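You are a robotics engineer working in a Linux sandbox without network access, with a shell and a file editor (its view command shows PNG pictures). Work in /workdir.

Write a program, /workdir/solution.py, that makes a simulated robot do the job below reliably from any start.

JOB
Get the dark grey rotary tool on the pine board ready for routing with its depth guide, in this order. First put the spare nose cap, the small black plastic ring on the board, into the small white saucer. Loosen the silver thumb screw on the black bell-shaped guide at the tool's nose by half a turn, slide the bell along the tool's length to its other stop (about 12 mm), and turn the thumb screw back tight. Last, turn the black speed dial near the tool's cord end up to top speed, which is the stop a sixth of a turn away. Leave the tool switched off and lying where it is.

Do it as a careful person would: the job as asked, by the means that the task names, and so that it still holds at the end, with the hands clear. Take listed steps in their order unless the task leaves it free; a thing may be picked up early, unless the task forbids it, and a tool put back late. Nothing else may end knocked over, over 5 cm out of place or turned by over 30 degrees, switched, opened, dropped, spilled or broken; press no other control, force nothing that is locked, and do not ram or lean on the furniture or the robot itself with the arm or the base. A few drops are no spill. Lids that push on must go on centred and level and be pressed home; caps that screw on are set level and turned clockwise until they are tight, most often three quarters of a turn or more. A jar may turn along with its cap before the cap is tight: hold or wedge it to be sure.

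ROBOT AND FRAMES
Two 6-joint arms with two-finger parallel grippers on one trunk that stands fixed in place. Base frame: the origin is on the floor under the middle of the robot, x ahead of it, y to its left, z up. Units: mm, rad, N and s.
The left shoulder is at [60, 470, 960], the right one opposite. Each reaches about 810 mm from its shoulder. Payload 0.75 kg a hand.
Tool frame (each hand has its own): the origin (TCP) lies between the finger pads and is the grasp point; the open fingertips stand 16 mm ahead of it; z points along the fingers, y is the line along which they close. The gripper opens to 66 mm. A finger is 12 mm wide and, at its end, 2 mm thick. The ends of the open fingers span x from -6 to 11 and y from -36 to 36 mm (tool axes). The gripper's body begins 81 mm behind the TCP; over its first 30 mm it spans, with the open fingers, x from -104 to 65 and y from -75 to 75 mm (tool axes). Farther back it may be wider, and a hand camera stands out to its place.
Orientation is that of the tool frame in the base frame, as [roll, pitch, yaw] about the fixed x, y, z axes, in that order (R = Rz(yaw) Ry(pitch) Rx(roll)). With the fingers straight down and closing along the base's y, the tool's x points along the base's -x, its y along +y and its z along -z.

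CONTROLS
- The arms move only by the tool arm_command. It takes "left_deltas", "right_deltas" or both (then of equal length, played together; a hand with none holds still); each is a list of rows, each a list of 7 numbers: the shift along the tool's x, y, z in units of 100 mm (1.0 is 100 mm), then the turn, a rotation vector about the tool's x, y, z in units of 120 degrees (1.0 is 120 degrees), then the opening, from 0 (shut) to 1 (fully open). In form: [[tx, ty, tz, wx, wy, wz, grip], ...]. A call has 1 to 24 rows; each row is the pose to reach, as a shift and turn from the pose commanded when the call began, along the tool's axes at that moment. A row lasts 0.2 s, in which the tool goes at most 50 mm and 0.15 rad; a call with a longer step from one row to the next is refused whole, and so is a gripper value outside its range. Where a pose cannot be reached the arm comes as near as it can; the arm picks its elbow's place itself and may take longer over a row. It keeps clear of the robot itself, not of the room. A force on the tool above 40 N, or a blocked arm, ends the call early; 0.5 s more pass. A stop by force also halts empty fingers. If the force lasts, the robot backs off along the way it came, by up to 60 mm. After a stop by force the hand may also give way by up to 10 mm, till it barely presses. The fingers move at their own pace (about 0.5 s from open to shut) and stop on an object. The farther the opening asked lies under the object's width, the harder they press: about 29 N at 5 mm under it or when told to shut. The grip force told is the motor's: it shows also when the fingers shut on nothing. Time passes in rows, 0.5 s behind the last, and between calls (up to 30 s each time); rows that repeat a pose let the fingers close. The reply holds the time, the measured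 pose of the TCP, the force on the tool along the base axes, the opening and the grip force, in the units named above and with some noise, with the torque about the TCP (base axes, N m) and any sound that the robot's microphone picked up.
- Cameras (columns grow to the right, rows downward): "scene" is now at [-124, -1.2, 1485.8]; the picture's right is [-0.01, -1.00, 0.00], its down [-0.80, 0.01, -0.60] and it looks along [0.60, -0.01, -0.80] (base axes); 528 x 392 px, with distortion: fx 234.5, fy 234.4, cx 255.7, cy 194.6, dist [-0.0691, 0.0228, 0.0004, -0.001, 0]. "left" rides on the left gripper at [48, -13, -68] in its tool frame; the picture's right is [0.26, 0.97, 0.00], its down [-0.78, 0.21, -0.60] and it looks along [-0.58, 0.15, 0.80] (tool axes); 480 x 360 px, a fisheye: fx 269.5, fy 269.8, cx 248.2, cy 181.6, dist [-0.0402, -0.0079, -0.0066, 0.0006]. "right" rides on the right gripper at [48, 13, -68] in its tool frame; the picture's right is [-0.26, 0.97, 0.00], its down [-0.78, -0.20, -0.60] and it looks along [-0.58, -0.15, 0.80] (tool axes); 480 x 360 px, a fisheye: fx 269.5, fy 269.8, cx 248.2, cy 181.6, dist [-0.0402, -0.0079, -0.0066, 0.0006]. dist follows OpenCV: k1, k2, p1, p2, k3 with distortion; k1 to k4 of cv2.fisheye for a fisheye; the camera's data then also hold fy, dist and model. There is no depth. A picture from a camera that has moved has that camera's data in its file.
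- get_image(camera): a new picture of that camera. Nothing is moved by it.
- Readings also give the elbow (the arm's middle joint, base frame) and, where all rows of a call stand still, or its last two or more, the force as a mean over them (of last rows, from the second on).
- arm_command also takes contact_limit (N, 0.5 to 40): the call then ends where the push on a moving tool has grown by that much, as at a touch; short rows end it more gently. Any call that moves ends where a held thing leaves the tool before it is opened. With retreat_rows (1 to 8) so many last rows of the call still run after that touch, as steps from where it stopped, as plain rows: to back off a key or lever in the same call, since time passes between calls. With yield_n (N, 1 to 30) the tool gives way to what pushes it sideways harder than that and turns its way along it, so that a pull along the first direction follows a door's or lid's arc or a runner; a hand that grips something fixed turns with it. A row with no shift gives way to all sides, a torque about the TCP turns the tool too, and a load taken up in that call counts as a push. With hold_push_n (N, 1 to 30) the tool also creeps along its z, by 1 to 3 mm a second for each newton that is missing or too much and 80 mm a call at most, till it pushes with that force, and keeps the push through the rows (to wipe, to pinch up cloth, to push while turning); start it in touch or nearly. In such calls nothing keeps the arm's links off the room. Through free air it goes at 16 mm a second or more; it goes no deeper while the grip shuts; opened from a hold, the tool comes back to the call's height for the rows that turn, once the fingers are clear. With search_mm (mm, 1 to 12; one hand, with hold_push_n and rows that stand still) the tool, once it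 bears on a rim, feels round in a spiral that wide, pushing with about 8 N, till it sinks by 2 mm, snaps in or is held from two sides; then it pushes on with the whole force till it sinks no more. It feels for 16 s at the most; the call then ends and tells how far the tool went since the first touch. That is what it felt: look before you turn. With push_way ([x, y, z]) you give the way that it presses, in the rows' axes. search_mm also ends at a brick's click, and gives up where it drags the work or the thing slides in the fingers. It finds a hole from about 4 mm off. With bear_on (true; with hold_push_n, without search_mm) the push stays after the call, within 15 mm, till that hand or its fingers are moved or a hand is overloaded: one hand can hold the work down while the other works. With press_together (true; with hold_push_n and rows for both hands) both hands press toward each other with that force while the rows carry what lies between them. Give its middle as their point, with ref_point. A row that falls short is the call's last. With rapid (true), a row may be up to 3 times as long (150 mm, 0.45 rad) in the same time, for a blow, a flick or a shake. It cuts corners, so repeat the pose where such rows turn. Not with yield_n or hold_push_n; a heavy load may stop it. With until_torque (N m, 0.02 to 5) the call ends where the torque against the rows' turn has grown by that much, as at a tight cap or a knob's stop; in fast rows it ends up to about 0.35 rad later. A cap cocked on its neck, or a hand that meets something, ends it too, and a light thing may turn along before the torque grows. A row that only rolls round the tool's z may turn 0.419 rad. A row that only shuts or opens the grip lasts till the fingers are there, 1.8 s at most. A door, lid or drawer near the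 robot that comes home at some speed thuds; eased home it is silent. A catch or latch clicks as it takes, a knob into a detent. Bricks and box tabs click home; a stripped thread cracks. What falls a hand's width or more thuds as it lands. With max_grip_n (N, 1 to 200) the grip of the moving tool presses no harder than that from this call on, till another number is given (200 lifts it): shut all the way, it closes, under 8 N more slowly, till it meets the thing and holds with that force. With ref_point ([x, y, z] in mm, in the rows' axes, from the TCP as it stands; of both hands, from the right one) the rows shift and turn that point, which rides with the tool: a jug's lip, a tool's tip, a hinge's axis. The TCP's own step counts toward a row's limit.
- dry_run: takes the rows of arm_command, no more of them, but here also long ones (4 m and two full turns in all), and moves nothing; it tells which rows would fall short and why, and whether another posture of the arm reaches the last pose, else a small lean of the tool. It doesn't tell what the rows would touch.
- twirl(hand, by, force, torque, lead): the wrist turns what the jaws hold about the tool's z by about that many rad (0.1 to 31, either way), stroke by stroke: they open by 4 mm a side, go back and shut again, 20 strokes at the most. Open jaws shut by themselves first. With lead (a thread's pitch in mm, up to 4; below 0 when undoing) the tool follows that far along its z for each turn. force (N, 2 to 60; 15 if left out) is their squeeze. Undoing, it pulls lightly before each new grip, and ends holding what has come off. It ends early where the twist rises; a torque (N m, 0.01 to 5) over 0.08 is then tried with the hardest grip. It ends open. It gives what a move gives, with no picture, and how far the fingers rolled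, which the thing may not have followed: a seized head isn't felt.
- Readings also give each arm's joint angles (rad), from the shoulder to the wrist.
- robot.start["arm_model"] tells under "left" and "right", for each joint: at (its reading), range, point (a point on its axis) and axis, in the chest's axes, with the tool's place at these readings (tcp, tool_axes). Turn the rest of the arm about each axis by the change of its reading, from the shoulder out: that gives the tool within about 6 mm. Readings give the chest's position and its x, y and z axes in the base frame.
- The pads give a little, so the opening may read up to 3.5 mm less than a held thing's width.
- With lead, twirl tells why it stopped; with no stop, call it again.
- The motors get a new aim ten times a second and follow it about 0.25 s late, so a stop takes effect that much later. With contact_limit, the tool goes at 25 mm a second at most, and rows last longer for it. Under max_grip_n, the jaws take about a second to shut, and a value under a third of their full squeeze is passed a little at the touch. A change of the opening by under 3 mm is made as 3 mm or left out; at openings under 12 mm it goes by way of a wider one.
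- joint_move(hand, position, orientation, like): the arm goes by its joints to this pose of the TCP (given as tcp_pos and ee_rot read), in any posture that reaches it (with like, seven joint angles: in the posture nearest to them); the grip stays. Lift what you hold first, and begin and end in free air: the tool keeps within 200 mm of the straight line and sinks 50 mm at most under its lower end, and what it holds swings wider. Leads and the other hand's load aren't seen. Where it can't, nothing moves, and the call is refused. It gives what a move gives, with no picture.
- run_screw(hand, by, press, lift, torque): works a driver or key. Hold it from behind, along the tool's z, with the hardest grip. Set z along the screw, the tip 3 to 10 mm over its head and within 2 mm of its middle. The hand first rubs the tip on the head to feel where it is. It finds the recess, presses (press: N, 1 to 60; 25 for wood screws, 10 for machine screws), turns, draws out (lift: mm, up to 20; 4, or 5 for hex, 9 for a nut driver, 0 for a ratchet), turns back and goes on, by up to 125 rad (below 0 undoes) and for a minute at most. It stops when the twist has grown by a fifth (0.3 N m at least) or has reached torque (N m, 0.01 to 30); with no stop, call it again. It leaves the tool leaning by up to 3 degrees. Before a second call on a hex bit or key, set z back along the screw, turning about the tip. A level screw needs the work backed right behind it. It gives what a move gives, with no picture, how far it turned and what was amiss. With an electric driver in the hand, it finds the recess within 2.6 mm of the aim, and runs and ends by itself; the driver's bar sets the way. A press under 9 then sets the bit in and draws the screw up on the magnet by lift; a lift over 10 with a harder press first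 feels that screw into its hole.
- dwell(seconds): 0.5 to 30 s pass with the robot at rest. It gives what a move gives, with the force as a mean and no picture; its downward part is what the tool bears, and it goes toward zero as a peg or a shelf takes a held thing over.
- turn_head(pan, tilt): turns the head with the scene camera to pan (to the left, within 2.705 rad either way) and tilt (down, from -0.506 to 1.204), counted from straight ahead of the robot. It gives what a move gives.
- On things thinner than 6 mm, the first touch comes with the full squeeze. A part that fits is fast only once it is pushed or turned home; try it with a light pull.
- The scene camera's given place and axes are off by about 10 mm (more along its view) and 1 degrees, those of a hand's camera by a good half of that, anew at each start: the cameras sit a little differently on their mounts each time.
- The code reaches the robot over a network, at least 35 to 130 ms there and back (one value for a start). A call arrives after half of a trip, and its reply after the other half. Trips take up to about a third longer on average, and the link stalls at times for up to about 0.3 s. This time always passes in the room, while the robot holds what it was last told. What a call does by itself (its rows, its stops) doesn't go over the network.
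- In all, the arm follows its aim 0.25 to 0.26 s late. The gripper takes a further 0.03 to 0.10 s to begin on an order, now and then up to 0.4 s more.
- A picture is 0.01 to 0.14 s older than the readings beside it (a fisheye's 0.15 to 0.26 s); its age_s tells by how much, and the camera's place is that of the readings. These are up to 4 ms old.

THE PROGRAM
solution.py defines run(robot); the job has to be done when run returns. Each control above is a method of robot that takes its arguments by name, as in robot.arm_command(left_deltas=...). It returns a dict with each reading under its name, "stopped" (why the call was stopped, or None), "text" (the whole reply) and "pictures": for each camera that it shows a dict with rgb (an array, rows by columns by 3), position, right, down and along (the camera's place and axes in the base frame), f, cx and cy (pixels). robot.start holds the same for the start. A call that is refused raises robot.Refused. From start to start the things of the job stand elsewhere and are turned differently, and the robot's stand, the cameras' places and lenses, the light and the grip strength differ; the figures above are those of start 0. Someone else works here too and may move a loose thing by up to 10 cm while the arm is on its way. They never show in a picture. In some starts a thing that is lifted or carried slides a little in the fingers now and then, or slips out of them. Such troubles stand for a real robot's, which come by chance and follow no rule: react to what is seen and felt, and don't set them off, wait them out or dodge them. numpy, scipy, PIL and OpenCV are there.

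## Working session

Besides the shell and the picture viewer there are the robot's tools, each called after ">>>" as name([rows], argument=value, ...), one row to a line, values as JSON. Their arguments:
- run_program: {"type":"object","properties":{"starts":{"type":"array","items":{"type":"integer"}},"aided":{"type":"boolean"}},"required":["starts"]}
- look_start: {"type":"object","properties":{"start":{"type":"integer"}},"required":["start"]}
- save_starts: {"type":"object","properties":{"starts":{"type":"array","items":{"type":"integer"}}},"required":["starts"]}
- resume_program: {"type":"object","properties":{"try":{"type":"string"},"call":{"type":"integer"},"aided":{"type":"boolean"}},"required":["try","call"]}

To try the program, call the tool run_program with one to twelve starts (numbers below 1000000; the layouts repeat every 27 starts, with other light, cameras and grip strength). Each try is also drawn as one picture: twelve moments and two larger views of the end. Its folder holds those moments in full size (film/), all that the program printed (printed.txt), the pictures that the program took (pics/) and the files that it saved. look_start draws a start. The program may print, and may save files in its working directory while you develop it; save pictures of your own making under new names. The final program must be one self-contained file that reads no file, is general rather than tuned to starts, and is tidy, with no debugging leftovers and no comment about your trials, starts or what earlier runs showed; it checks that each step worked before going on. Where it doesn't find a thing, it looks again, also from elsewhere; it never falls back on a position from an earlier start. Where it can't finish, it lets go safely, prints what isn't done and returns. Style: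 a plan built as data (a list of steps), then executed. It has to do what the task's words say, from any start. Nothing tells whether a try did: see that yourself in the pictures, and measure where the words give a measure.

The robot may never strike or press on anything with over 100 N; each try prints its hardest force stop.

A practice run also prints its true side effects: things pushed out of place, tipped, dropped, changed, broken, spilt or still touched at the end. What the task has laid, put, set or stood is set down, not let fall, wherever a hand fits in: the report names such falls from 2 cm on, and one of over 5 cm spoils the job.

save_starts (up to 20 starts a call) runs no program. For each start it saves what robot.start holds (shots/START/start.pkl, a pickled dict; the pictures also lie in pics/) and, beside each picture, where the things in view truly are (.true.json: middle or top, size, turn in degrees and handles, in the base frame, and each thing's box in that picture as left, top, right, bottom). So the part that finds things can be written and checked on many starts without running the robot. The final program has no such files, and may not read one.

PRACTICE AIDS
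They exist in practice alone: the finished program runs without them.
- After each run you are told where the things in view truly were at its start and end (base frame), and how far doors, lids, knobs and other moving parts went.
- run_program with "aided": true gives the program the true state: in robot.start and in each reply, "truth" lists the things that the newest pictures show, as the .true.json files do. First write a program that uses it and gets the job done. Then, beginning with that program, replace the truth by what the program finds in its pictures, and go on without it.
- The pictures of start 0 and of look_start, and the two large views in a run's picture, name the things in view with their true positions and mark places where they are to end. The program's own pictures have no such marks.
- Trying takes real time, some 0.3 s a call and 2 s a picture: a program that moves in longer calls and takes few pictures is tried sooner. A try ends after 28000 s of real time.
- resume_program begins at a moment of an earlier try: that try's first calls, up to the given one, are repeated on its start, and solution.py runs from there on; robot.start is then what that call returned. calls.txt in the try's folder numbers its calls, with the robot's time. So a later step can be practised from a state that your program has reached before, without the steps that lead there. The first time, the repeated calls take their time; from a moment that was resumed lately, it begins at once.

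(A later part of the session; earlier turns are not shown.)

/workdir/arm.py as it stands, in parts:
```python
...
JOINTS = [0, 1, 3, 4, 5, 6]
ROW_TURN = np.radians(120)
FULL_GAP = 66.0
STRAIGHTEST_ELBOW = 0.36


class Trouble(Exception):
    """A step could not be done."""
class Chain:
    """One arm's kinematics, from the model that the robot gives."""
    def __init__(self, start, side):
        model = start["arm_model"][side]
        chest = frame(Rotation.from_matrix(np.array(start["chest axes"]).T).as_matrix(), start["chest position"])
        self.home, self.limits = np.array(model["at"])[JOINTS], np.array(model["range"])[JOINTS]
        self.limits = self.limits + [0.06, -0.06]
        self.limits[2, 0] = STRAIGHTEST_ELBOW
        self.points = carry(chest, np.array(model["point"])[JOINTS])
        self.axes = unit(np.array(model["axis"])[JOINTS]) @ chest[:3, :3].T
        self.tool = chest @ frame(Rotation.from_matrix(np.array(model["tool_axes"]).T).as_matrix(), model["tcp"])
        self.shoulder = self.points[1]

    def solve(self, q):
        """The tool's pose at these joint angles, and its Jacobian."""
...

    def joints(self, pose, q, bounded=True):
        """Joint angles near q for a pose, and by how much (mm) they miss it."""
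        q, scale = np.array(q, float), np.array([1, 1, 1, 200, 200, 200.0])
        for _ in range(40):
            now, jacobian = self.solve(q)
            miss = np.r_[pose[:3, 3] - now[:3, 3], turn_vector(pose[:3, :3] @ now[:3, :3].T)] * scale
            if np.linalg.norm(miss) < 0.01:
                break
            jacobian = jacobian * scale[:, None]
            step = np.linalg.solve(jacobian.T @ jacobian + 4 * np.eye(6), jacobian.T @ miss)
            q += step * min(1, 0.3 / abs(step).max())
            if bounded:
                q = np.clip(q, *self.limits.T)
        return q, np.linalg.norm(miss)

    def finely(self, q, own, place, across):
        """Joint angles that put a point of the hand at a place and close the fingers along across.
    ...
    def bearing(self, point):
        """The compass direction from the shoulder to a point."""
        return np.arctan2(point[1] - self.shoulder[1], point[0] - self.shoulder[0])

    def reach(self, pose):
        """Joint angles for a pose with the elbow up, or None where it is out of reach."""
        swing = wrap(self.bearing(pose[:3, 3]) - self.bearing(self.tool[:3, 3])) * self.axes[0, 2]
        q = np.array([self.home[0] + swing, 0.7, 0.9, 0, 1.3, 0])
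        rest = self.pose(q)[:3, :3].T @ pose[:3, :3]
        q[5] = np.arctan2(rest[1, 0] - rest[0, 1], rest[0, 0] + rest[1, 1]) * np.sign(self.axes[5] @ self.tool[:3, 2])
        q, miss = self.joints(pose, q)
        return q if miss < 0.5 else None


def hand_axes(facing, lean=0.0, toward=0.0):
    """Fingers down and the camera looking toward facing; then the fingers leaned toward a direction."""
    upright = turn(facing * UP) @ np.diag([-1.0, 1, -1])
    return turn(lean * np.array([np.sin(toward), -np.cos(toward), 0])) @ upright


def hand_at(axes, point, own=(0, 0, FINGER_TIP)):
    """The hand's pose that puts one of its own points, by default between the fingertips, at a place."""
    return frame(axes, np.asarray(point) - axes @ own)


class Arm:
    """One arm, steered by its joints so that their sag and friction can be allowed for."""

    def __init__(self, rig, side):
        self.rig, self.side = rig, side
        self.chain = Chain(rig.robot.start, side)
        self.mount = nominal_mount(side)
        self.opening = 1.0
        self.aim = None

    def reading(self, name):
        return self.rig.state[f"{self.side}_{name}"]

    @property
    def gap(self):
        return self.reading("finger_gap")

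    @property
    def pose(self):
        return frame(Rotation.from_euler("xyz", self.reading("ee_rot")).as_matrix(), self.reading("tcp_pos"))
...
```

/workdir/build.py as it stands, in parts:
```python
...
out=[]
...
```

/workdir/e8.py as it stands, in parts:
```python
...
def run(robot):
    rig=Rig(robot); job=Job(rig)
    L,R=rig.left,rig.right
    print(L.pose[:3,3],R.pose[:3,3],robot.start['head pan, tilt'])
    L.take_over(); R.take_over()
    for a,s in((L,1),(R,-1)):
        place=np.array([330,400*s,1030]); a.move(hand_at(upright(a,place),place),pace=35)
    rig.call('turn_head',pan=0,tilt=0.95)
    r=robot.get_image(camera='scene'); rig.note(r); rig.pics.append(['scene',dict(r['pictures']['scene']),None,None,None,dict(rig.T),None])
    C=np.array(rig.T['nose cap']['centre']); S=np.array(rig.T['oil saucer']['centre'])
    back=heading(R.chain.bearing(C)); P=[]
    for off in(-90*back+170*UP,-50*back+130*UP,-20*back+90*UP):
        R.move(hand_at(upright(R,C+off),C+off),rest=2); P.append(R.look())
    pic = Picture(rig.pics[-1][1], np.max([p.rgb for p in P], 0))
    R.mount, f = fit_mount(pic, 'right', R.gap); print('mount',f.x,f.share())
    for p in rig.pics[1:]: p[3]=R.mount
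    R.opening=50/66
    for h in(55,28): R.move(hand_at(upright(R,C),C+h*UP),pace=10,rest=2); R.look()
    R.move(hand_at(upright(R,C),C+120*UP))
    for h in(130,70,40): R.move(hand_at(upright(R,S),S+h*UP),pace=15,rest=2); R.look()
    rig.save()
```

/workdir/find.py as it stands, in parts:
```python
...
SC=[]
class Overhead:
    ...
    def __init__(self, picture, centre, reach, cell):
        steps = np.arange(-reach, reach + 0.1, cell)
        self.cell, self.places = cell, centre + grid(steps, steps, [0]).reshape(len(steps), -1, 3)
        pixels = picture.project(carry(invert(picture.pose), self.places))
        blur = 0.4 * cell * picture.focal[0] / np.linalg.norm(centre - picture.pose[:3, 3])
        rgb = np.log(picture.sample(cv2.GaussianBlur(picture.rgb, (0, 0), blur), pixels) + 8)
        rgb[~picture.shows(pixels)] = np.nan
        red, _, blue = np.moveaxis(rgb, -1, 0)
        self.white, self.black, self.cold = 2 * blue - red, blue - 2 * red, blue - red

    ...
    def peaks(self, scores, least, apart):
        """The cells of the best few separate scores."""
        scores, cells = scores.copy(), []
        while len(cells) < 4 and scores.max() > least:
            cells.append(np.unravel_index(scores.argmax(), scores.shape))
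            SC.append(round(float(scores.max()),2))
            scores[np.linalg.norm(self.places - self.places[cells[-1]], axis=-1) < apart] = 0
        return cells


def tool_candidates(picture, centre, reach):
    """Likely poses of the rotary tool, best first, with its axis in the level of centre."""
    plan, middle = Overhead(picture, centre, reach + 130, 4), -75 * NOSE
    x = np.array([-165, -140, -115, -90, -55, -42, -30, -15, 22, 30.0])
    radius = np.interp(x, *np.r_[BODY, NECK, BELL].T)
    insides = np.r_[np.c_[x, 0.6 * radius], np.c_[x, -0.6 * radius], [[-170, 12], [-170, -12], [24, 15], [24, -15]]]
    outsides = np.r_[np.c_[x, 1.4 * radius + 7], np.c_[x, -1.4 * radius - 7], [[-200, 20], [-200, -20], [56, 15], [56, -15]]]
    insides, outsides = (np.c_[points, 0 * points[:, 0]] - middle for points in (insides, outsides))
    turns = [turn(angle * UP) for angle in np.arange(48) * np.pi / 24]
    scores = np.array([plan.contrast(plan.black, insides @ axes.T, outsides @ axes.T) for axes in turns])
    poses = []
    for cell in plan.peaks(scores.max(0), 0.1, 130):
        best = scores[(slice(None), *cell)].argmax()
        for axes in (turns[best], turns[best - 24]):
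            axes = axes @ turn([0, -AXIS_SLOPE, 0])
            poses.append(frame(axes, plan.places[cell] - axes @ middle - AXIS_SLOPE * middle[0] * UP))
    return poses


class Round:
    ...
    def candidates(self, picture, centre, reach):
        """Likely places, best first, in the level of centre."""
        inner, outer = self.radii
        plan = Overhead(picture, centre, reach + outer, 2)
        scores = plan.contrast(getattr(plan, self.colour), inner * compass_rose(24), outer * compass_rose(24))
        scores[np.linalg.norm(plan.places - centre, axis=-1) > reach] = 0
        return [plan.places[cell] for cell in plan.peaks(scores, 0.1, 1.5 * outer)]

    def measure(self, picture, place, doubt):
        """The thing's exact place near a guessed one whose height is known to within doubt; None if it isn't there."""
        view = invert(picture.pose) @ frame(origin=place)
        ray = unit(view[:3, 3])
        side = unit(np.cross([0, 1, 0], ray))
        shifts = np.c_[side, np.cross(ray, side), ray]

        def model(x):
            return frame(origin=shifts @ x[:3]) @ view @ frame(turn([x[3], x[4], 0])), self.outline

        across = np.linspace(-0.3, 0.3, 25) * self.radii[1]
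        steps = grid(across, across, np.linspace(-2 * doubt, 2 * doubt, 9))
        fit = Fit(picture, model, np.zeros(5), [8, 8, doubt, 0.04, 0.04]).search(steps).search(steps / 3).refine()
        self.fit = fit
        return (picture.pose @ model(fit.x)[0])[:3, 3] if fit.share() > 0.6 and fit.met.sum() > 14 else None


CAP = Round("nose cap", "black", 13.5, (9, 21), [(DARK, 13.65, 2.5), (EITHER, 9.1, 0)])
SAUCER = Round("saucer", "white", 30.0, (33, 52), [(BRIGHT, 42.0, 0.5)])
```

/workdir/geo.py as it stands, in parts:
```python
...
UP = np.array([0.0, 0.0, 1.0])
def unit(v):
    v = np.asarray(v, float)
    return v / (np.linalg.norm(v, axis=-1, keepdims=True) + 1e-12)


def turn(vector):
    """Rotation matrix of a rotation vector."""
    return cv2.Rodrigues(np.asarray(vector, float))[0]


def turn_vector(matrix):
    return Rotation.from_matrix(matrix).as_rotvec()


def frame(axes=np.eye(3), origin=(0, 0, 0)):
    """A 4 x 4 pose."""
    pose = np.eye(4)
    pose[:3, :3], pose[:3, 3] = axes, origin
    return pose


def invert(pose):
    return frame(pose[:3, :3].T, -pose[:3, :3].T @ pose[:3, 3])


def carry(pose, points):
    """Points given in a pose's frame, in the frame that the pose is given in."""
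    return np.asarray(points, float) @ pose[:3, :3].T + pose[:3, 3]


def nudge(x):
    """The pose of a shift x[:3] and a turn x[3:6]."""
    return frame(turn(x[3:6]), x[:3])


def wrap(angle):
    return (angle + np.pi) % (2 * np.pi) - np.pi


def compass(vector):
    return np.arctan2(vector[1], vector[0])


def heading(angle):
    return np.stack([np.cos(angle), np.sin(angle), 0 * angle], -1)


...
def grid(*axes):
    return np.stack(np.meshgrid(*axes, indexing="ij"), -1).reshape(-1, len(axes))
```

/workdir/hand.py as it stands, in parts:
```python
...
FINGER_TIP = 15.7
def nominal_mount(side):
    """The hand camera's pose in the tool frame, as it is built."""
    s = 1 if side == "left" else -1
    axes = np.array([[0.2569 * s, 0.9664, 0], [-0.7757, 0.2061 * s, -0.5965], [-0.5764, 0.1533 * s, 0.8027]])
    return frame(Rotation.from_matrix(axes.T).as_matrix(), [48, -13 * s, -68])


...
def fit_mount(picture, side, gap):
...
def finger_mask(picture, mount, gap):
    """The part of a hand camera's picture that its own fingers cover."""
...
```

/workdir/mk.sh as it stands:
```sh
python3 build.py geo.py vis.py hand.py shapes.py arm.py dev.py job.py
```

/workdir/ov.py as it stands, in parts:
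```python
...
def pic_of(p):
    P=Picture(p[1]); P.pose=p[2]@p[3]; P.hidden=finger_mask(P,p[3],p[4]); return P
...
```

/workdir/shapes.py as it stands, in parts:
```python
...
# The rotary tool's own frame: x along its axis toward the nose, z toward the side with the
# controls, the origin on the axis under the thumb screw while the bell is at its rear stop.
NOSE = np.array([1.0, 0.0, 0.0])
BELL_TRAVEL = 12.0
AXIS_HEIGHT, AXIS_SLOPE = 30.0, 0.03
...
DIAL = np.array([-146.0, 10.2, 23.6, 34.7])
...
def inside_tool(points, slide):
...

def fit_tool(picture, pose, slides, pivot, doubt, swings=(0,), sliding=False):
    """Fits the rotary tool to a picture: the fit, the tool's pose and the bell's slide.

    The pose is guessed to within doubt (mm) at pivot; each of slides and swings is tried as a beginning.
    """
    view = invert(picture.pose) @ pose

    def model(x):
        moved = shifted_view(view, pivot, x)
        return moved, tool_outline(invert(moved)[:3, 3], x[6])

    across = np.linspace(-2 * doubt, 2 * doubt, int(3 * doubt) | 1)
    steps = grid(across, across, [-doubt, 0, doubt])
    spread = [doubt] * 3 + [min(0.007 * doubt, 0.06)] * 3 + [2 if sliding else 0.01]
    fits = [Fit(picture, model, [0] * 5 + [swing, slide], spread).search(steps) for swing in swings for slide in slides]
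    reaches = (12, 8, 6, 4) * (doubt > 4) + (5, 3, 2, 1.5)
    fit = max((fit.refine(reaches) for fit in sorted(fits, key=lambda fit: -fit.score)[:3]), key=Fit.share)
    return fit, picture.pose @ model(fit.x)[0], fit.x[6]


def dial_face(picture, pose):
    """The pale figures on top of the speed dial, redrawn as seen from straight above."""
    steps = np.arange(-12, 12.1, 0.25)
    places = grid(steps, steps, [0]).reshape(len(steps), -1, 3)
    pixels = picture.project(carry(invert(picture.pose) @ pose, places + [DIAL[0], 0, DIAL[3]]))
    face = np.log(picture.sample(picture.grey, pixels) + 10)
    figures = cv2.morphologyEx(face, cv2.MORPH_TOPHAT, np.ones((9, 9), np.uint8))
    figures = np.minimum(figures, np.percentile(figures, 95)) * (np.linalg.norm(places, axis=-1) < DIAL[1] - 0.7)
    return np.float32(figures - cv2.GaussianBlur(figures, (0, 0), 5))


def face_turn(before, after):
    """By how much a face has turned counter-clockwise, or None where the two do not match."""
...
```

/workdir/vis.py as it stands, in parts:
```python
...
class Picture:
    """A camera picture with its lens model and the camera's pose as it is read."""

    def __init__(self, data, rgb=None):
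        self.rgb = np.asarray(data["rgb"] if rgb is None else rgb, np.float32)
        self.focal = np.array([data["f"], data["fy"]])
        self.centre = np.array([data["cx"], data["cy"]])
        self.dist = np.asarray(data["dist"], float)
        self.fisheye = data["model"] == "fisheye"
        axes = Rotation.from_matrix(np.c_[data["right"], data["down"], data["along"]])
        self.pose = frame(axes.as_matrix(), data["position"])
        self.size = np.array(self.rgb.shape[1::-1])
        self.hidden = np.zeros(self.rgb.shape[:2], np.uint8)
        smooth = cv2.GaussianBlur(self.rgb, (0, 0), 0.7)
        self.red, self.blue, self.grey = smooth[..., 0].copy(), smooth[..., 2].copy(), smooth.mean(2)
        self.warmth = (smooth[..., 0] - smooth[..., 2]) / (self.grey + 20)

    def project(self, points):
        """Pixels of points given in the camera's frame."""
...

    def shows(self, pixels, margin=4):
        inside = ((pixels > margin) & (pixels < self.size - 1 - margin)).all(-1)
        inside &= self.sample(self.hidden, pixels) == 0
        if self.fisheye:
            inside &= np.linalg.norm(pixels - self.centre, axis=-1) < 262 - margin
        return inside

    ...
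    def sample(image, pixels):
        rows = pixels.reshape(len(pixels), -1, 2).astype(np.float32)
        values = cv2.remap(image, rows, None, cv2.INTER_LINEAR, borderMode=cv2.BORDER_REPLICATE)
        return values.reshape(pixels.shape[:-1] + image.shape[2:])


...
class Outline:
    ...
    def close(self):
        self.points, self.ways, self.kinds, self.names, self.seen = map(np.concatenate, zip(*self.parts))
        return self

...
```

```bash
cd /workdir && python3 - <<'E'
import re
s=open('vis.py').read()
s=s.replace('''    def __init__(self, data, rgb=None):
        self.rgb = np.asarray(data["rgb"] if rgb is None else rgb, np.float32)
''','''    def __init__(self, data):
        self.rgb = np.asarray(data["rgb"], np.float32)
''')
s=s.replace('''    def shows(self, pixels, margin=4):''','''    def pixels_of(self, points):
        """Pixels of points given in the base frame."""
        return self.project(carry(invert(self.pose), points))

    def shows(self, pixels, margin=4):''')
open('vis.py','w').write(s)

s=open('shapes.py').read()
s=s.replace("def fit_tool(picture, pose, slides, pivot, doubt, swings=(0,), sliding=False):","def fit_tool(picture, pose, slides, pivot, doubt, swings=(0,)):")
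s=s.replace("+ [2 if sliding else 0.01]","+ [2]")
s=s.replace("return fit, picture.pose @ model(fit.x)[0], fit.x[6]","return fit, picture.pose @ model(fit.x)[0], np.clip(fit.x[6], 0, BELL_TRAVEL)")
s=s.replace("pixels = picture.project(carry(invert(picture.pose) @ pose, places + [DIAL[0], 0, DIAL[3]]))","pixels = picture.pixels_of(carry(pose, places + [DIAL[0], 0, DIAL[3]]))")
open('shapes.py','w').write(s)

s=open('find.py').read()
s=s.replace("\n\nSC=[]\n","\n\n").replace("            SC.append(round(float(scores.max()),2))\n","").replace("        self.fit = fit\n","")
s=s.replace("pixels = picture.project(carry(invert(picture.pose), self.places))","pixels = picture.pixels_of(self.places)")
s=s.replace("plan.peaks(scores.max(0), 0.1, 130)","plan.peaks(scores.max(0), 0.4, 130)").replace("plan.peaks(scores, 0.1, 1.5 * outer)","plan.peaks(scores, 0.3, 1.5 * outer)")
open('find.py','w').write(s)

s=open('arm.py').read()
head=s[:s.index("    def reach(self, pose):")]
head=head.replace("STRAIGHTEST_ELBOW = 0.36\n","STRAIGHTEST_ELBOW = 0.36\nLEANS = np.arange(0, 0.85, 0.02)\nFINGERTIPS = np.array([0, 0, FINGER_TIP])\n")
head=head.replace("def joints(self, pose, q, bounded=True):","def joints(self, pose, q):").replace('''            q += step * min(1, 0.3 / abs(step).max())
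            if bounded:
                q = np.clip(q, *self.limits.T)
''','''            q = np.clip(q + step * min(1, 0.3 / abs(step).max()), *self.limits.T)
''').replace("return np.arctan2(point[1] - self.shoulder[1], point[0] - self.shoulder[0])","return compass(point - self.shoulder)")
tail='''    def reach(self, pose):
        """Joint angles for a pose with the elbow up, and by how much (mm) they miss it."""
        swing = wrap(self.bearing(pose[:3, 3]) - self.bearing(self.tool[:3, 3])) * self.axes[0, 2]
        q = np.array([self.home[0] + swing, 0.7, 0.9, 0, 1.3, 0])
        rest = self.pose(q)[:3, :3].T @ pose[:3, :3]
        q[5] = np.arctan2(rest[1, 0] - rest[0, 1], rest[0, 0] + rest[1, 1]) * np.sign(self.axes[5] @ self.tool[:3, 2])
        return self.joints(pose, q)

    def posture(self, own, place, twist=0.0, leans=LEANS):
        """The hand's axes at the first lean that puts a point of it at a place with the elbow well bent, or None.

        The hand faces away from the shoulder, turned from there by twist.
        """
        for lean in leans:
            axes = hand_axes(self.bearing(place) + twist, lean)
            q, miss = self.reach(hand_at(axes, own, place))
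            if miss < 0.5 and q[2] > min(1.0, 1.42 - abs(lean)):
                return axes
        return None


def hand_axes(facing, lean):
    """Fingers down and the camera looking toward facing; then the fingers leaned that way."""
    return turn(facing * UP) @ turn([0, -lean, 0]) @ np.diag([-1.0, 1, -1])


def hand_at(axes, own, place):
    """The hand's pose that puts one of its own points at a place."""
    return frame(axes, place - axes @ own)


class Arm:
    """One arm, steered by its joints so that their sag and friction can be allowed for."""

    def __init__(self, rig, side):
        self.rig, self.side = rig, side
        self.chain = Chain(rig.robot.start, side)
        self.mount, self.calibrated = nominal_mount(side), False
        self.opening, self.aim = FULL_GAP, None

    def reading(self, name):
        return self.rig.state[f"{self.side}_{name}"]

    @property
    def gap(self):
        return self.reading("finger_gap")

    @property
    def pose(self):
        return frame(Rotation.from_euler("xyz", self.reading("ee_rot")).as_matrix(), self.reading("tcp_pos"))

    @property
    def q(self):
        """The joint angles, from their coarse readings and the finer one of the tool's pose."""
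        q, read = np.array(self.reading("joint angles"))[JOINTS], self.pose
        pose, jacobian = self.chain.solve(q)
        weight = np.array([1, 1, 1, 600, 600, 600.0])
        miss = np.r_[read[:3, 3] - pose[:3, 3], turn_vector(read[:3, :3] @ pose[:3, :3].T)] * weight
        jacobian = jacobian * weight[:, None]
        return q + np.linalg.solve(jacobian.T @ jacobian + 400.0 ** 2 * np.eye(6), jacobian.T @ miss)

    def lag(self, q, way):
        """How far the aim has to lead each joint while it turns the given way (-1 to 1)."""
        load = np.linalg.norm((carry(self.chain.pose(q), [0, 0, -150]) - self.chain.shoulder)[:2]) / 540
        sag = np.array([0, -0.023 * load, -0.006, 0, 0.003, 0])
        return sag + way * np.array([0.003, 0.015 * load, 0.004, 0.005, 0.004, 0.005])

    def aim_at(self, aim):
        """Gives the arm an absolute aim close to where it stands."""
        self.aim, pose = aim, self.chain.pose(aim)
        self.rig.call("joint_move", hand=self.side, position=pose[:3, 3].tolist(),
                      orientation=Rotation.from_matrix(pose[:3, :3]).as_euler("xyz").tolist(),
                      like=list(self.reading("joint angles")))

    def relax(self):
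        """Aims the arm at where it stands, so that it presses on nothing and its aim is known."""
        self.aim_at(self.q + self.lag(self.q, 0))

    def play(self, aims, **options):
        """Sends joint aims as rows; tells whether they ran to their end."""
        for first in range(0, len(aims), 24):
            batch, base = aims[first:first + 24], invert(self.chain.pose(self.aim))
            steps = [base @ self.chain.pose(aim) for aim in batch]
            rows = [[*(step[:3, 3] / 100).tolist(), *(turn_vector(step[:3, :3]) / ROW_TURN).tolist(),
                     float(self.opening / FULL_GAP)] for step in steps]
            if self.rig.call("arm_command", **{f"{self.side}_deltas": rows}, **options)["stopped"]:
                self.relax()
                return False
            self.aim = batch[-1]
        return True

    def follow(self, path):
        """Leads the joints along a path of joint angles that begins where they stand."""
        aims, way = [], np.zeros(6)
        for before, q in zip(path, path[1:]):
            way = np.where(abs(q - before) > 3e-4, np.sign(q - before), way)
            aims.append(q + self.lag(q, way))
        return self.play(aims + aims[-1:] * 2)

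    def line(self, goal, pace):
        """Joint angles along a straight way of the fingertips to the goal's joint angles, pace mm apart at most."""
        start = self.q
        first, last = (carry(self.chain.pose(q), FINGERTIPS) for q in (start, goal))
        change = goal - start
        swing = abs(change[[0, 3, 5]]).sum() + abs(change[[1, 2, 4]].sum())
        count = int(np.ceil(max(np.linalg.norm(last - first) / pace, swing / 0.11, 2)))
        path = [start]
        for share in np.arange(1, count + 1) / count:
            q = start + share * change
            wanted = hand_at(self.chain.pose(q)[:3, :3], FINGERTIPS, first + share * (last - first))
            path.append(self.chain.joints(wanted, q)[0])
        return path

    def move(self, pose, pace=24.0):
        """Goes straight to a pose. The joints' friction can read as a push, so one stop is followed by a slower try."""
        goal = self.chain.reach(pose)[0]
        if not (self.follow(self.line(goal, pace)) or self.follow(self.line(goal, pace / 2))):
            raise Trouble(f"the {self.side} hand was stopped on its way")

    def glide(self, own, places, acrosses):
        """Leads a point of the hand finely through places, with the fingers closing along acrosses."""
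        path = [self.q]
        for place, across in zip(places, acrosses):
            path.append(self.chain.finely(path[-1], own, place, across))
        self.follow(path)

    def trim(self, own, place, across, within):
        """Corrects the hand in small steps till a point of it is at a place; tells whether it is.

        within gives the miss allowed along the way of closing, across it and in height.
        """
        ways = np.array([across, np.cross(UP, across), UP])
        before, step, urge = np.zeros(3), np.zeros(6), np.zeros(6)
        for _ in range(14):
            q, miss = self.q, place - carry(self.pose, own)
            at_ease = abs(self.aim - q - self.lag(q, 0))[1] < 0.007 and across @ self.pose[:3, 1] > 0.9995
            if at_ease and (abs(ways @ miss) < within).all():
                return True
            urge = urge + 0.5 * step if np.linalg.norm(miss - before) < 0.6 else np.zeros(6)
            step, before = self.chain.finely(q, own, carry(self.chain.pose(q), own) + miss, across) - q, miss
            self.aim_at(q + step + urge + self.lag(q, np.clip(step / 0.003, -1, 1)))
        return False

    def grip(self, force):
        self.opening = 0.0
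        self.play([self.aim] * 3, max_grip_n=force)

    def release(self, room=16.0):
        """Opens shut fingers by room; open ones stay as they are."""
        if self.opening == 0:
            self.opening = min(self.gap + room, FULL_GAP)
            self.play([self.aim] * 2)

    def withdraw(self):
        """Lets go and backs the fingers out of the work."""
        self.release()
        self.move(frame(origin=65 * unit(UP - self.pose[:3, 2])) @ self.pose, pace=8)

    def park(self):
        """Takes the open hand up and to its own side."""
        place = self.chain.shoulder * [1, 0.85, 1] + [270, 0, 70]
        if self.pose[2, 3] < place[2] - 40:
            self.withdraw()
        self.opening = FULL_GAP
        self.move(hand_at(self.chain.posture(FINGERTIPS, place), FINGERTIPS, place), pace=32)

    def hover(self, place, distance):
        """Points the fingers at a place from some way off; tells whether that is within reach."""
        own = FINGERTIPS + [0, 0, distance]
        axes = self.chain.posture(own, place)
        if axes is not None:
            self.move(hand_at(axes, own, place))
        return axes is not None

    def look(self):
        picture = Picture(self.rig.photograph(self.side))
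        picture.pose = self.pose @ self.mount
        picture.hidden = finger_mask(picture, self.mount, self.gap)
        return picture

    def calibrate(self, place):
        """Finds how the hand's camera sits, from the dark fingers seen against changing ground round a place."""
        outward, shots = heading(self.chain.bearing(place)), []
        for shift in (-140, -70, 20):
            if self.hover(place + shift * outward, 150):
                shots.append(self.rig.photograph(self.side))
        if shots:
            lightest = Picture({**shots[0], "rgb": np.max([shot["rgb"] for shot in shots], 0)})
            self.mount, fit = fit_mount(lightest, self.side, self.gap)
            self.calibrated = fit.share() > 0.6
        if not self.calibrated:
            raise Trouble(f"the {self.side} camera does not show its fingers clearly")


class Rig:
    """The robot, its newest readings and its two arms."""

    def __init__(self, robot):
        self.robot, self.state = robot, robot.start
        self.arms = [Arm(self, "left"), Arm(self, "right")]

    def call(self, name, **arguments):
        try:
            reply = getattr(self.robot, name)(**arguments)
        except self.robot.Refused as refusal:
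            raise Trouble(f"{name} was refused: {refusal}") from refusal
        self.state = {**self.state, **reply}
        return reply

    def photograph(self, camera):
        return self.call("get_image", camera=camera)["pictures"][camera]
'''
open('arm.py','w').write(head+tail)
E
cat > job.py <<'E'
from arm import *

# A part of the rotary tool that a hand takes: its grip point in the tool's frame, its width,
# whether it rides on the bell, the point of the hand that goes there, and the hand's least lean.
Part = namedtuple("Part", "name point width rides own lean")
TOOL_BODY = Part("tool's body", np.array([-125, 0, 0.0]), 51.0, 0, np.array([3, 0, 5.0]), 0.44)
THUMB_SCREW = Part("thumb screw", np.array([0, 0, 30.7]), 14.6, 1, np.array([5, 0, 13.5]), 0.44)
SPEED_DIAL = Part("speed dial", np.array([DIAL[0], 0, 31.0]), 21.6, 0, np.array([4.3, 0, 13.5]), 0.26)

CAP_PINCH = np.array([4, 0, FINGER_TIP - 5])
SAUCER_DEPTH = 26.0
STROKE = 0.9


class RotaryTool:
    """What is known of the rotary tool: its pose as it was last seen, and how far the bell is slid out."""

    def __init__(self, pose):
        self.pose, self.slide = pose, 0.0

    @property
    def nose(self):
        return self.pose[:3, 0]

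    def own(self, part):
        return part.point + part.rides * self.slide * NOSE

    def place(self, part):
        return carry(self.pose, self.own(part))

    def on_board(self, x, y, height):
        """The place beside the tool at x and y of its frame, some height over the board."""
        return np.r_[carry(self.pose, [x, y, 0])[:2], self.pose[2, 3] - AXIS_HEIGHT + height]

    def covers(self, picture, place):
        """Whether the line of sight to a place meets the tool."""
        sight = place + np.arange(0, 120, 3)[:, None] * unit(picture.pose[:3, 3] - place)
        return inside_tool(carry(invert(self.pose), sight), self.slide).any()

    def take_best(self, fits, least):
        """Goes by the best of some fits, if it meets at least a share of the tool's edges."""
        fits = [found for found in fits if found[0].share() >= least]
        if fits:
            _, self.pose, self.slide = max(fits, key=lambda found: found[0].share())
        return bool(fits)

    def search(self, picture, part):
        """Looks for the tool in a hand's picture, up to a hand's width from where it is expected."""
        poses = [self.pose, *tool_candidates(picture, self.on_board(-75, 0, AXIS_HEIGHT), 130)[:4]]
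        fits = [fit_tool(picture, pose, (0, BELL_TRAVEL), self.own(part), 12, (-0.08, 0, 0.08)) for pose in poses]
        return self.take_best([fit_tool(picture, pose, [slide], self.own(part), 5) for _, pose, slide in fits], 0.58)

    def see(self, arm, part, doubt=3.0, slides=None):
        """Measures the tool anew with a hand's camera, and gives the picture."""
        picture = arm.look()
        fits = [fit_tool(picture, self.pose, slides or [self.slide], self.own(part), doubt)]
        if fits[0][0].share() < 0.6:
            fits.append(fit_tool(picture, self.pose, (0, 6, BELL_TRAVEL), self.own(part), doubt + 4))
        if not self.take_best(fits, 0.45):
            raise Trouble(f"the {arm.side} camera lost sight of the rotary tool")
        return picture

    def approach(self, arm, part, twist=0.0, lean_way=1):
        """Brings the open fingers round a part, measuring it on the way; gives the way that they close."""
        if not arm.calibrated:
            arm.calibrate(self.place(part))
        axes = arm.chain.posture(part.own, self.place(part), twist, lean_way * LEANS[LEANS >= part.lean])
        if axes is None:
            raise Trouble(f"the {part.name} is out of reach")
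        for height in (120, 55, 25, 11, 4):
            place = self.place(part) + height * unit(UP - axes[:, 2])
            arm.move(hand_at(axes, part.own, place), pace=2 + 0.2 * height)
            if height <= 100:
                self.see(arm, part, doubt=3 + 0.07 * height)
            elif not self.search(arm.look(), part):
                raise Trouble("the rotary tool is not where it was")
            arm.opening = min(part.width + 15, FULL_GAP)
        return axes[:, 1]


class Knob:
    """A knob on the tool, worked by a hand that swings about the knob's axis. Angles count counter-clockwise."""

    def __init__(self, tool, arm, part, twist=0.0):
        self.tool, self.arm, self.part = tool, arm, part
        self.middle = tool.approach(arm, part, twist)

    @property
    def place(self):
        return self.tool.place(self.part)

    @property
    def pinch(self):
        return carry(self.arm.pose, self.part.own)

    def across(self, angle):
        """The way that the fingers close at an angle of the swing."""
        axis = self.tool.pose[:3, 2]
        return turn(axis * angle) @ unit(self.middle - axis * (self.middle @ axis))

    @property
    def angle(self):
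        closing = self.arm.pose[:3, 1]
        return np.arctan2(closing @ self.across(np.pi / 2), closing @ self.across(0))

    def swing(self, angle, first, last):
        """Swings the hand to an angle while the pinch goes from one place to another."""
        count = int(max(abs(angle - self.angle) / 0.06, np.linalg.norm(last - first))) + 3
        acrosses = [self.across(between) for between in np.linspace(self.angle, angle, count)[1:]]
        self.arm.glide(self.part.own, np.linspace(first, last, count)[1:], acrosses)

    def shift(self, distance):
        """Leads the held knob along the tool, toward its nose."""
        self.swing(self.angle, self.pinch, self.pinch + distance * self.tool.nose)

    def open_at(self, angle):
        """Lets go, swings to an angle a little above the knob and looks from there."""
        self.arm.release()
        if abs(angle - self.angle) > 0.1:
            self.swing(angle, self.place + 4 * UP, self.place + 4 * UP)
        return self.tool.see(self.arm, self.part)

    def held(self, slack):
        """Whether the fingers are shut on the knob, within slack (mm) of its grip point's height."""
        self.tool.see(self.arm, self.part)
        miss = self.place - self.pinch
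        return -2.6 < self.arm.gap - self.part.width < 0.8 and abs(miss[2]) < slack and np.hypot(*miss[:2]) < 2 * slack

    def take(self, angle, force):
        for _ in range(4):
            self.open_at(angle)
            if self.arm.trim(self.part.own, self.place, self.across(angle), (1.0, 1.8, 1.5)):
                self.arm.grip(force)
                if self.held(2.6):
                    return
        raise Trouble(f"the fingers got no good hold of the {self.part.name}")

    def stroke(self, angle, force, pull=0.0):
        """Turns the knob in one grip, first drawing it along the tool by pull; tells how far the fingers took it."""
        self.open_at(angle / 2)
        end = self.place + pull * self.tool.nose
        self.take(-angle / 2, force)
        first, start = self.angle, self.pinch + pull * self.tool.nose
        if pull:
            self.shift(pull)
        self.swing(angle / 2, start, end)
        return abs(self.angle - first) if self.held(4.0) else 0.0

    def turn_to_stop(self, angle, pull=0.0):
        """Turns the knob to a stop that is this angle away, and on till the fingers have slid on it for a stroke."""
        turned = 0.0
        for _ in range(9):
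            turned += self.stroke(np.sign(angle) * STROKE, 25, pull * (turned < 0.7 * abs(angle)))
            if turned > abs(angle) + STROKE:
                return
        raise Trouble(f"the fingers keep slipping off the {self.part.name}")


class Porter:
    """One hand's work with the loose things on the board."""

    def __init__(self, tool, arm):
        self.tool, self.arm = tool, arm
        self.foot = self.origin = self.lean = None

    def hints(self, thing):
        """Where to look for a thing: where the head's camera sees its like, then all round the tool."""
        middle = self.tool.on_board(-40, 0, thing.height)
        seen = thing.candidates(Picture(self.arm.rig.photograph("scene")), middle, 300)
        return [*seen[:3], *(self.tool.on_board(x, 0, thing.height) for x in (90, -110))]

    def seek(self, thing, hints):
        """Looks at each hint from a few sides; gives the thing's place and the picture that shows it."""
        for hint in hints:
            outward = heading(self.arm.chain.bearing(hint))
            for shift in (-10, -90, 60):
                if not self.arm.hover(hint + shift * outward, 120):
                    continue
                picture = self.arm.look()
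                for guess in thing.candidates(picture, hint, 130):
                    place = None if self.tool.covers(picture, guess) else thing.measure(picture, guess, 10)
                    if place is not None:
                        return place, picture
        raise Trouble(f"the {thing.name} was not found")

    def find_saucer(self, hints):
        """The saucer's place, and whether the cap lies in it."""
        saucer, picture = self.seek(SAUCER, hints)
        return saucer, bool(CAP.candidates(picture, saucer + (CAP.height - SAUCER_DEPTH) * UP, 28))

    def free_twist(self, picture, cap):
        """The hand's twist at which its fingers find most bare wood on both sides of the cap."""
        zone = grid(np.arange(-18, 9, 2), np.r_[-24:-15:2, 16:25:2], [-6])

        def clutter(twist):
            places = carry(frame(turn((self.arm.chain.bearing(cap) + twist) * UP), cap), zone)
            return 0.03 * abs(twist) - picture.sample(picture.warmth, picture.pixels_of(places)).mean()

        return min(np.linspace(-0.45, 0.45, 11), key=clutter)

    def pick_cap(self):
        arm = self.arm
        cap, picture = self.seek(CAP, self.hints(CAP))
        axes = arm.chain.posture(CAP_PINCH, cap - 4 * UP, self.free_twist(picture, cap))
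        if axes is None:
            raise Trouble("the nose cap is out of reach")
        arm.opening = 45.0
        for distance in (70, 28, 7):
            arm.move(hand_at(axes, CAP_PINCH + [0, 0, distance], cap - 4 * UP), pace=3 + 0.2 * distance)
            cap = CAP.measure(arm.look(), cap, 3 + 0.08 * distance)
            if cap is None:
                raise Trouble("the nose cap is not where it was")
        arm.trim(CAP_PINCH, cap - 4 * UP, axes[:, 1], (1.5, 2.5, 2.0))
        arm.grip(10)
        self.origin, self.lean = cap - CAP.height * UP, np.arccos(-axes[2, 2])
        self.foot = carry(invert(arm.pose), self.origin)
        self.check_cap()

    def check_cap(self):
        if self.arm.gap < 9:
            self.foot = None
            raise Trouble("the nose cap is not between the fingers")

    def bring(self, place, pace):
        """Takes the underside of the held cap straight to a place, as level as the reach allows."""
        axes = self.arm.chain.posture(self.foot, place, leans=LEANS[LEANS >= self.lean - 0.1])
        if axes is None:
            raise Trouble("the place for the nose cap is out of reach")
        self.arm.move(hand_at(axes, self.foot, place), pace)
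        self.check_cap()

    def carry_over(self, place):
        """Carries the cap low over the board, round the tool's nose, to above a place."""
        height = max(place[2], self.origin[2]) + SAUCER.height + 8
        start = carry(self.arm.pose, self.foot)
        (x0, y0, _), (x1, y1, _) = carry(invert(self.tool.pose), [start, place])
        if start[2] < height - 10:
            self.arm.move(frame(origin=(height - start[2]) * UP) @ self.arm.pose, pace=5)
        corners = [(100, 75 * np.sign(y)) for x, y in ((x0, y0), (x1, y1)) if y0 * y1 < 0 and x < 80]
        for stop in [*(self.tool.on_board(x, y, 0) for x, y in corners), place]:
            self.bring(np.r_[stop[:2], height], pace=14)

    def set_down(self, place):
        self.bring(place, pace=3)
        self.foot = None
        self.arm.release(room=10)
        self.arm.withdraw()

    def lower_into(self, saucer):
        """Sets the held cap on the saucer's floor; tells whether the saucer was still there for it."""
        def spot():
            outward = heading(self.arm.chain.bearing(saucer))
            return saucer - SAUCER_DEPTH * UP + outward * max(22 * (self.lean - 0.4), 0)

        self.carry_over(spot())
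        for height in (SAUCER_DEPTH - 4, None):
            saucer = SAUCER.measure(self.arm.look(), saucer, 6)
            if saucer is None:
                return False
            if height:
                self.bring(spot() + height * UP, pace=4)
        self.set_down(spot() + UP)
        return True

    def put_back(self):
        """Sets a cap that is still held down where it was picked up."""
        if self.foot is not None:
            self.carry_over(self.origin)
            self.set_down(self.origin + UP)


class Job:
    """The steps of the job. Each checks its own outcome and raises Trouble where that is wrong."""

    def __init__(self, rig):
        self.rig = rig
        self.tool = self.porter = self.screw = self.bell_stop = self.first_face = None

    @property
    def hands(self):
        """The arm on the side of the tool's cord, and the one on the side of its nose."""
        return sorted(self.rig.arms, key=lambda arm: arm.chain.shoulder @ self.tool.nose)

    def clear_hands(self):
        for arm in self.rig.arms:
            arm.relax()
        if self.porter:
            self.porter.put_back()
        self.screw = None
        for arm in self.rig.arms:
            arm.park()

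    def find_tool(self):
        ahead = np.array(self.rig.state["chest position"]) + [500, 0, -150]
        for pan in (0.0, 0.3, -0.3):
            self.rig.call("turn_head", pan=pan, tilt=0.95)
            for pose in tool_candidates(Picture(self.rig.photograph("scene")), ahead, 350)[:4:2]:
                self.tool = RotaryTool(pose)
                arm, screw = self.hands[1], self.tool.place(THUMB_SCREW)
                if not arm.calibrated:
                    arm.calibrate(screw)
                for distance in (140, 190):
                    if arm.hover(screw, distance) and self.tool.search(arm.look(), THUMB_SCREW):
                        return arm.park()
                arm.park()
        raise Trouble("the rotary tool was not found")

    def stow_cap(self):
        porter = self.porter = Porter(self.tool, self.hands[1])
        saucer, filled = porter.find_saucer(porter.hints(SAUCER))
        if not filled:
            porter.pick_cap()
            if not porter.lower_into(saucer):
                saucer = porter.seek(SAUCER, [saucer])[0]
                if not porter.lower_into(saucer):
                    raise Trouble("the saucer is not where it was")
            if not porter.find_saucer([saucer])[1]:
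                raise Trouble("the nose cap is not in the saucer")
        porter.arm.park()

    def hold_tool(self):
        arm = self.hands[0]
        twist = wrap(compass(-self.tool.nose) - arm.chain.bearing(self.tool.place(TOOL_BODY)))
        across = self.tool.approach(arm, TOOL_BODY, twist, lean_way=-1)
        arm.trim(TOOL_BODY.own, self.tool.place(TOOL_BODY), across, (1.5, 5.0, 3.0))
        arm.grip(25)
        if abs(arm.gap - TOOL_BODY.width) > 4:
            raise Trouble("the fingers got no good hold of the tool's body")

    def loosen_screw(self):
        self.screw = Knob(self.tool, self.hands[1], THUMB_SCREW)
        if self.bell_stop is None:
            self.bell_stop = BELL_TRAVEL if self.measure_slide() < BELL_TRAVEL / 2 else 0.0
        self.screw.turn_to_stop(np.pi)

    def measure_slide(self):
        self.tool.see(self.screw.arm, THUMB_SCREW, slides=(0, 3, 6, 9, BELL_TRAVEL))
        return self.tool.slide

    def bell_short(self):
        """How far the bell is seen to be from the stop that it is to go to."""
        return abs(self.bell_stop - self.measure_slide())

    @property
    def bell_way(self):
        return 1 if self.bell_stop else -1

    def slide_bell(self):
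        screw = self.screw
        side_on = wrap(2 * (compass(self.tool.nose) - compass(screw.middle))) / 2
        screw.take(np.clip(side_on, -STROKE / 2, STROKE / 2), 25)
        start, angle, way = screw.pinch, screw.angle, self.bell_way * self.tool.nose
        first = self.bell_short()
        for lead in range(5, 26, 5):
            screw.swing(angle, start + (lead - 5) * way, start + lead * way)
            short = self.bell_short()
            if short < 0.7:
                return
            if lead >= 10 and first - short < 1.5:
                break
        if short > 1.5:
            raise Trouble("the bell does not slide to its stop")

    def tighten_screw(self):
        self.screw.turn_to_stop(-np.pi, pull=4.0 * self.bell_way)
        self.screw.arm.relax()
        self.screw.shift(-4.0 * self.bell_way)
        short = self.bell_short()
        self.screw.arm.relax()
        if short > 1.5:
            raise Trouble("the bell is not fast at its stop")

    def hold_by_screw(self):
        if self.screw is None:
            self.screw = Knob(self.tool, self.hands[1], THUMB_SCREW)
            self.screw.take(-STROKE / 2, 25)
        else:
            self.hands[0].withdraw()

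    def turn_dial(self):
        dial = Knob(self.tool, self.hands[0], SPEED_DIAL, twist=0.17)
        if self.first_face is None:
            self.first_face = dial_face(dial.open_at(0), self.tool.pose)
        turned = 0.0
        for force in (15, 20, 25, 29):
            dial.stroke(0.7, force)
            before, turned = turned, face_turn(self.first_face, dial_face(dial.open_at(0), self.tool.pose)) or 0.0
            if turned > np.radians(50) and (force > 15 and turned > np.radians(56) or turned < before + 0.04):
                return
        raise Trouble("the speed dial is not seen to have turned by a sixth of a turn")


# After trouble in a step the hands are cleared, and the steps in again are done before its next try.
Step = namedtuple("Step", "name action tries again")
CLEAR = Step("take the hands clear", Job.clear_hands, 3, [])
FIND = Step("find the rotary tool", Job.find_tool, 3, [])
STOW = Step("put the nose cap into the saucer", Job.stow_cap, 6, [FIND])
HOLD = Step("steady the tool by its body", Job.hold_tool, 4, [FIND])
LOOSEN = Step("loosen the thumb screw", Job.loosen_screw, 4, [FIND, HOLD])
SLIDE = Step("slide the bell to its other stop", Job.slide_bell, 3, [FIND, HOLD, LOOSEN])
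TIGHTEN = Step("tighten the thumb screw", Job.tighten_screw, 3, [FIND, HOLD, LOOSEN, SLIDE])
ANCHOR = Step("steady the tool by its thumb screw", Job.hold_by_screw, 3, [FIND])
SPEED = Step("turn the speed dial up to its stop", Job.turn_dial, 3, [FIND, ANCHOR])
PLAN = [CLEAR, FIND, STOW, HOLD, LOOSEN, SLIDE, TIGHTEN, ANCHOR, SPEED, CLEAR]


def run(robot):
    job, todo, troubles = Job(Rig(robot)), list(PLAN), Counter()
    while todo:
        step = todo[0]
        try:
            step.action(job)
            todo.pop(0)
        except Trouble as trouble:
            print(f"Could not {step.name}: {trouble}.")
            troubles[step.name] += 1
            if troubles[step.name] == step.tries:
                break
            todo = [CLEAR, *step.again, *todo] if step is not CLEAR else todo
    if todo:
        with suppress(Trouble):
            job.clear_hands()
    print("Not done: " + "; ".join(step.name for step in todo) if todo else "All steps are done.")
E
cat > dev.py <<'E'
from job import *
import pickle,time
np.set_printoptions(precision=1,suppress=True,linewidth=200)
class D: pics=[]; T={}; hist=[]; rig=None; last=None; trims=[]; keys=False
def _w(cls,name):
    def deco(f):
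        old=getattr(cls,name) if cls else globals()[name]
        new=lambda *a,**k: f(old,*a,**k)
        if cls: setattr(cls,name,new)
        else: globals()[name]=new
    return deco
def tr(tag=''):
    g=lambda n,k:D.T.get(n,{}).get(k)
    ii=lambda v: v and ' '.join('%d'%x for x in v)
    print('>',tag,'t',D.rig.state['time_s'],*(['| screw',g('depth guide thumb screw','now'),ii(g('depth guide thumb screw','centre')),'bell',g('depth guide bell','now'),'dial',g('rotary tool speed dial','now'),'yaw',g('rotary tool','yaw')] if D.T else []))
@_w(Rig,'call')
def _(old,self,name,**a):
    D.rig=self; r=old(self,name,**a)
    for t in r.get('truth',[]): D.T[t['name']]=t
    if r.get('stopped'): print('   STOPPED',name,r['stopped'])
    for k in r:
        if 'sound' in k or 'hear' in k: print('   SOUND',k,r[k],self.state['time_s'])
    if name=='get_image':
        if not D.keys: D.keys=True; print('keys',list(r))
        c=a['camera']; arm={x.side:x for x in self.arms}.get(c)
        D.pics.append([c,dict(r['pictures'][c])]+([arm.pose,arm.mount,arm.gap] if arm else [None]*3)+[dict(D.T),None])
    D.hist.append((name,self.state['time_s'],[(x.pose,x.aim,x.gap,x.reading('contact_force')) for x in self.arms]))
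    return r
@_w(None,'fit_mount')
def _(old,p,side,gap):
    m,f=old(p,side,gap); print('  mount',side,f.x[:3],'%.2f'%f.share()); return m,f
@_w(RotaryTool,'take_best')
def _(old,self,fits,least):
    before=self.pose; ok=old(self,fits,least); p=D.pics[-1]; p[6]=(self.pose,self.slide,before)
    D.last='%d%s sh %s sl %.1f d %.1f %.1f'%(len(D.pics)-1,p[0][0],'/'.join('%.2f'%f[0].share() for f in fits),self.slide,np.linalg.norm((self.pose-before)[:3,3]),np.degrees(np.linalg.norm(turn_vector(before[:3,:3].T@self.pose[:3,:3]))))
    print('  see',D.last,'' if ok else 'LOST'); return ok
@_w(Arm,'trim')
def _(old,self,own,place,across,within):
    n=len(D.hist); m0=place-carry(self.pose,own); ok=old(self,own,place,across,within); k=0 if self.side=='left' else 1
    ms=np.array([m0]+[place-carry(h[2][k][0],own) for h in D.hist[n:]])@np.array([across,np.cross(UP,across),UP]).T
    D.trims.append(ms); print('  trim',ok,len(ms)-1,'elbow %.2f lean %.0f z'%(self.q[2],np.degrees(np.arccos(-self.pose[2,2]))),ms[:,2],ms[-1]); return ok
@_w(Knob,'held')
def _(old,self,slack):
    ok=old(self,slack); tr('held %s gap %.1f miss %s ang %.0f'%(ok,self.arm.gap,self.place-self.pinch,np.degrees(self.angle))); return ok
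@_w(Round,'measure')
def _(old,self,p,place,doubt):
    r=old(self,p,place,doubt); print('  meas',self.name,len(D.pics)-1,place,'->',r,'%.2f'%D.fit.share()); return r
@_w(Fit,'refine')
def _(old,self,*a):
    D.fit=self; return old(self,*a)
@_w(Overhead,'peaks')
def _(old,self,scores,least,apart):
    c=old(self,scores,least,apart); print('  peaks',len(D.pics)-1,['%.2f'%scores[x] for x in c],'max %.2f'%scores.max()); return c
@_w(Porter,'check_cap')
def _(old,self):
    print('  cap gap',self.arm.gap,'foot',carry(self.arm.pose,self.foot),'true',D.T.get('nose cap',{}).get('centre')); old(self)
@_w(Porter,'free_twist')
def _(old,*a):
    r=old(*a); print('  twist %.2f'%r); return r
@_w(None,'face_turn')
def _(old,a,b):
    r=old(a,b); tr('face %s'%(r and np.degrees(r).round())); return r
@_w(Job,'measure_slide')
def _(old,self):
    r=old(self); tr('slide %.1f'%r); return r
def _step(s):
    def act(job):
        print('==',s.name); s.action(job); tr('end')
    return act
def _wrap_plan():
    global CLEAR
    done={}
    def conv(s):
        if s.name not in done: done[s.name]=Step(s.name,_step(s),s.tries,[conv(x) for x in s.again])
        return done[s.name]
    PLAN[:]=[conv(s) for s in PLAN]; CLEAR=PLAN[0]
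_wrap_plan()
@_w(None,'run')
def _(old,robot):
    try: old(robot)
    finally: pickle.dump((D.pics,D.trims,D.hist),open('log.pkl','wb'))
E
sed -i '1i from collections import Counter, namedtuple\nfrom contextlib import suppress\n' geo.py
echo 'python3 build.py geo.py vis.py hand.py shapes.py find.py arm.py job.py ${1-dev.py}' > mk.sh; sh mk.sh; python3 - <<'E'
from ov import *
from job import *
import time
for run,idx in [('017_start0',[2,4,5,6,7,11]),('017_start7',[2,5,6,7,11]),('019_start3',[6]),('019_start17',[1,6]),('019_start10',[1,6])]:
    pics,_,_=pickle.load(open(f'runs/{run}/log.pkl','rb'))
    rng=np.random.default_rng(0)
    for i in idx:
        p=pics[i]; P=pic_of(p); S=np.array(p[5]['rotary tool']['centre'])+[0,-109,4]
        true=frame(turn(-np.pi/2*UP)@turn([0,-AXIS_SLOPE,0]),S)
        o=[]
        for k in range(3):
            t=RotaryTool(true@nudge(np.r_[rng.normal(0,15,3),0,0,rng.normal(0,.05)])); t0=time.time()
            ok=t.search(P,THUMB_SCREW if p[0]=='right' else TOOL_BODY)
            o.append('%s %s sl %.1f sh %.2f'%(ok,t.pose[:3,3]-S,t.slide,fit_tool(P,t.pose,[t.slide],THUMB_SCREW.point,3)[0].share()))
        print(run,i,p[0],' | '.join(o),'%.1fs'%(time.time()-t0))
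E
```

```text
017_start0 2 right True [-0.4  8.4  1.8] sl 0.6 sh 0.75 | True [-0.5  8.4  1.8] sl 0.5 sh 0.76 | True [-0.3  8.6  1.6] sl 0.8 sh 0.75 6.1s
017_start0 4 left True [-7.3  0.3 -0.7] sl 1.2 sh 0.81 | True [-7.4  0.3 -0.5] sl 1.1 sh 0.82 | True [-7.3  0.3 -0.7] sl 1.3 sh 0.81 8.1s
017_start0 5 left True [-6.2  1.3  0.5] sl 0.0 sh 0.83 | True [-6.2  1.3  0.5] sl 0.0 sh 0.83 | True [-6.2  1.4  0.6] sl 0.0 sh 0.85 5.6s
017_start0 6 left True [-1.9 -0.9 -0.3] sl 0.0 sh 0.79 | True [-1.9 -0.9 -0.3] sl 0.0 sh 0.82 | True [-1.9 -0.9 -0.1] sl 0.0 sh 0.79 5.9s
017_start0 7 left True [ 1.3 -2.5  2.1] sl 0.0 sh 0.85 | True [ 1.3 -2.5  2. ] sl 0.0 sh 0.85 | True [ 1.3 -2.5  2.1] sl 0.0 sh 0.85 6.0s
017_start0 11 right True [ 1.6 13.2  2.2] sl 0.1 sh 0.69 | True [ 1.6 13.1  2.2] sl 0.0 sh 0.69 | True [ 2.5 14.1  0.1] sl 0.0 sh 0.67 5.6s
017_start7 2 right True [ 7.2  1.1 -4.5] sl 0.0 sh 0.73 | True [ 7.1  1.1 -4.5] sl 0.0 sh 0.73 | True [ 7.2  1.2 -4.6] sl 0.0 sh 0.74 6.3s
017_start7 5 left True [-9.5 -1.2 13.1] sl 1.5 sh 0.75 | True [-9.5 -1.2 13.1] sl 1.5 sh 0.75 | True [-9.5 -1.2 13.1] sl 1.6 sh 0.75 6.2s
017_start7 6 left True [-1.1 -9.  -1.8] sl 1.5 sh 0.78 | True [-1.1 -9.  -1.8] sl 1.5 sh 0.78 | True [-1.1 -9.  -1.8] sl 1.5 sh 0.78 6.9s
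017_start7 7 left True [10.5 -3.6  6.7] sl 0.0 sh 0.90 | True [10.5 -3.6  6.7] sl 0.0 sh 0.90 | True [10.5 -3.6  6.7] sl 0.0 sh 0.90 5.4s
017_start7 11 right True [ 1.   1.  -6.1] sl 0.5 sh 0.77 | True [ 1.   1.  -6.1] sl 0.5 sh 0.78 | True [ 1.   1.1 -6.2] sl 0.6 sh 0.77 6.2s
019_start3 6 right True [ 3.5 -7.5 -5.9] sl 0.0 sh 0.89 | True [ 3.5 -7.5 -5.9] sl 0.0 sh 0.89 | True [ 3.5 -7.5 -5.9] sl 0.0 sh 0.89 6.0s
019_start17 1 right True [  4.5 -13.7  -1.3] sl 0.3 sh 0.86 | True [  3.3 -15.4   2.5] sl 0.6 sh 0.81 | True [  7.9  -6.7 -15.6] sl 0.0 sh 0.91 4.5s
019_start17 6 right True [  2.5  -0.7 -12.4] sl 0.5 sh 0.80 | True [  2.4  -0.9 -12.2] sl 0.4 sh 0.80 | True [  2.4  -0.9 -12.2] sl 0.4 sh 0.80 6.1s
019_start10 1 right True [ 6.7 -3.3  8.5] sl 0.1 sh 0.87 | True [ 5.6  5.  13.8] sl 12.0 sh 0.86 | True [10.8  5.3 -4.9] sl 0.1 sh 0.88 5.7s
019_start10 6 right True [-0.2  5.6  2.1] sl 0.0 sh 0.81 | True [-0.3  5.5  2.2] sl 0.0 sh 0.81 | True [-0.3  5.6  2.1] sl 0.0 sh 0.81 6.0s
```

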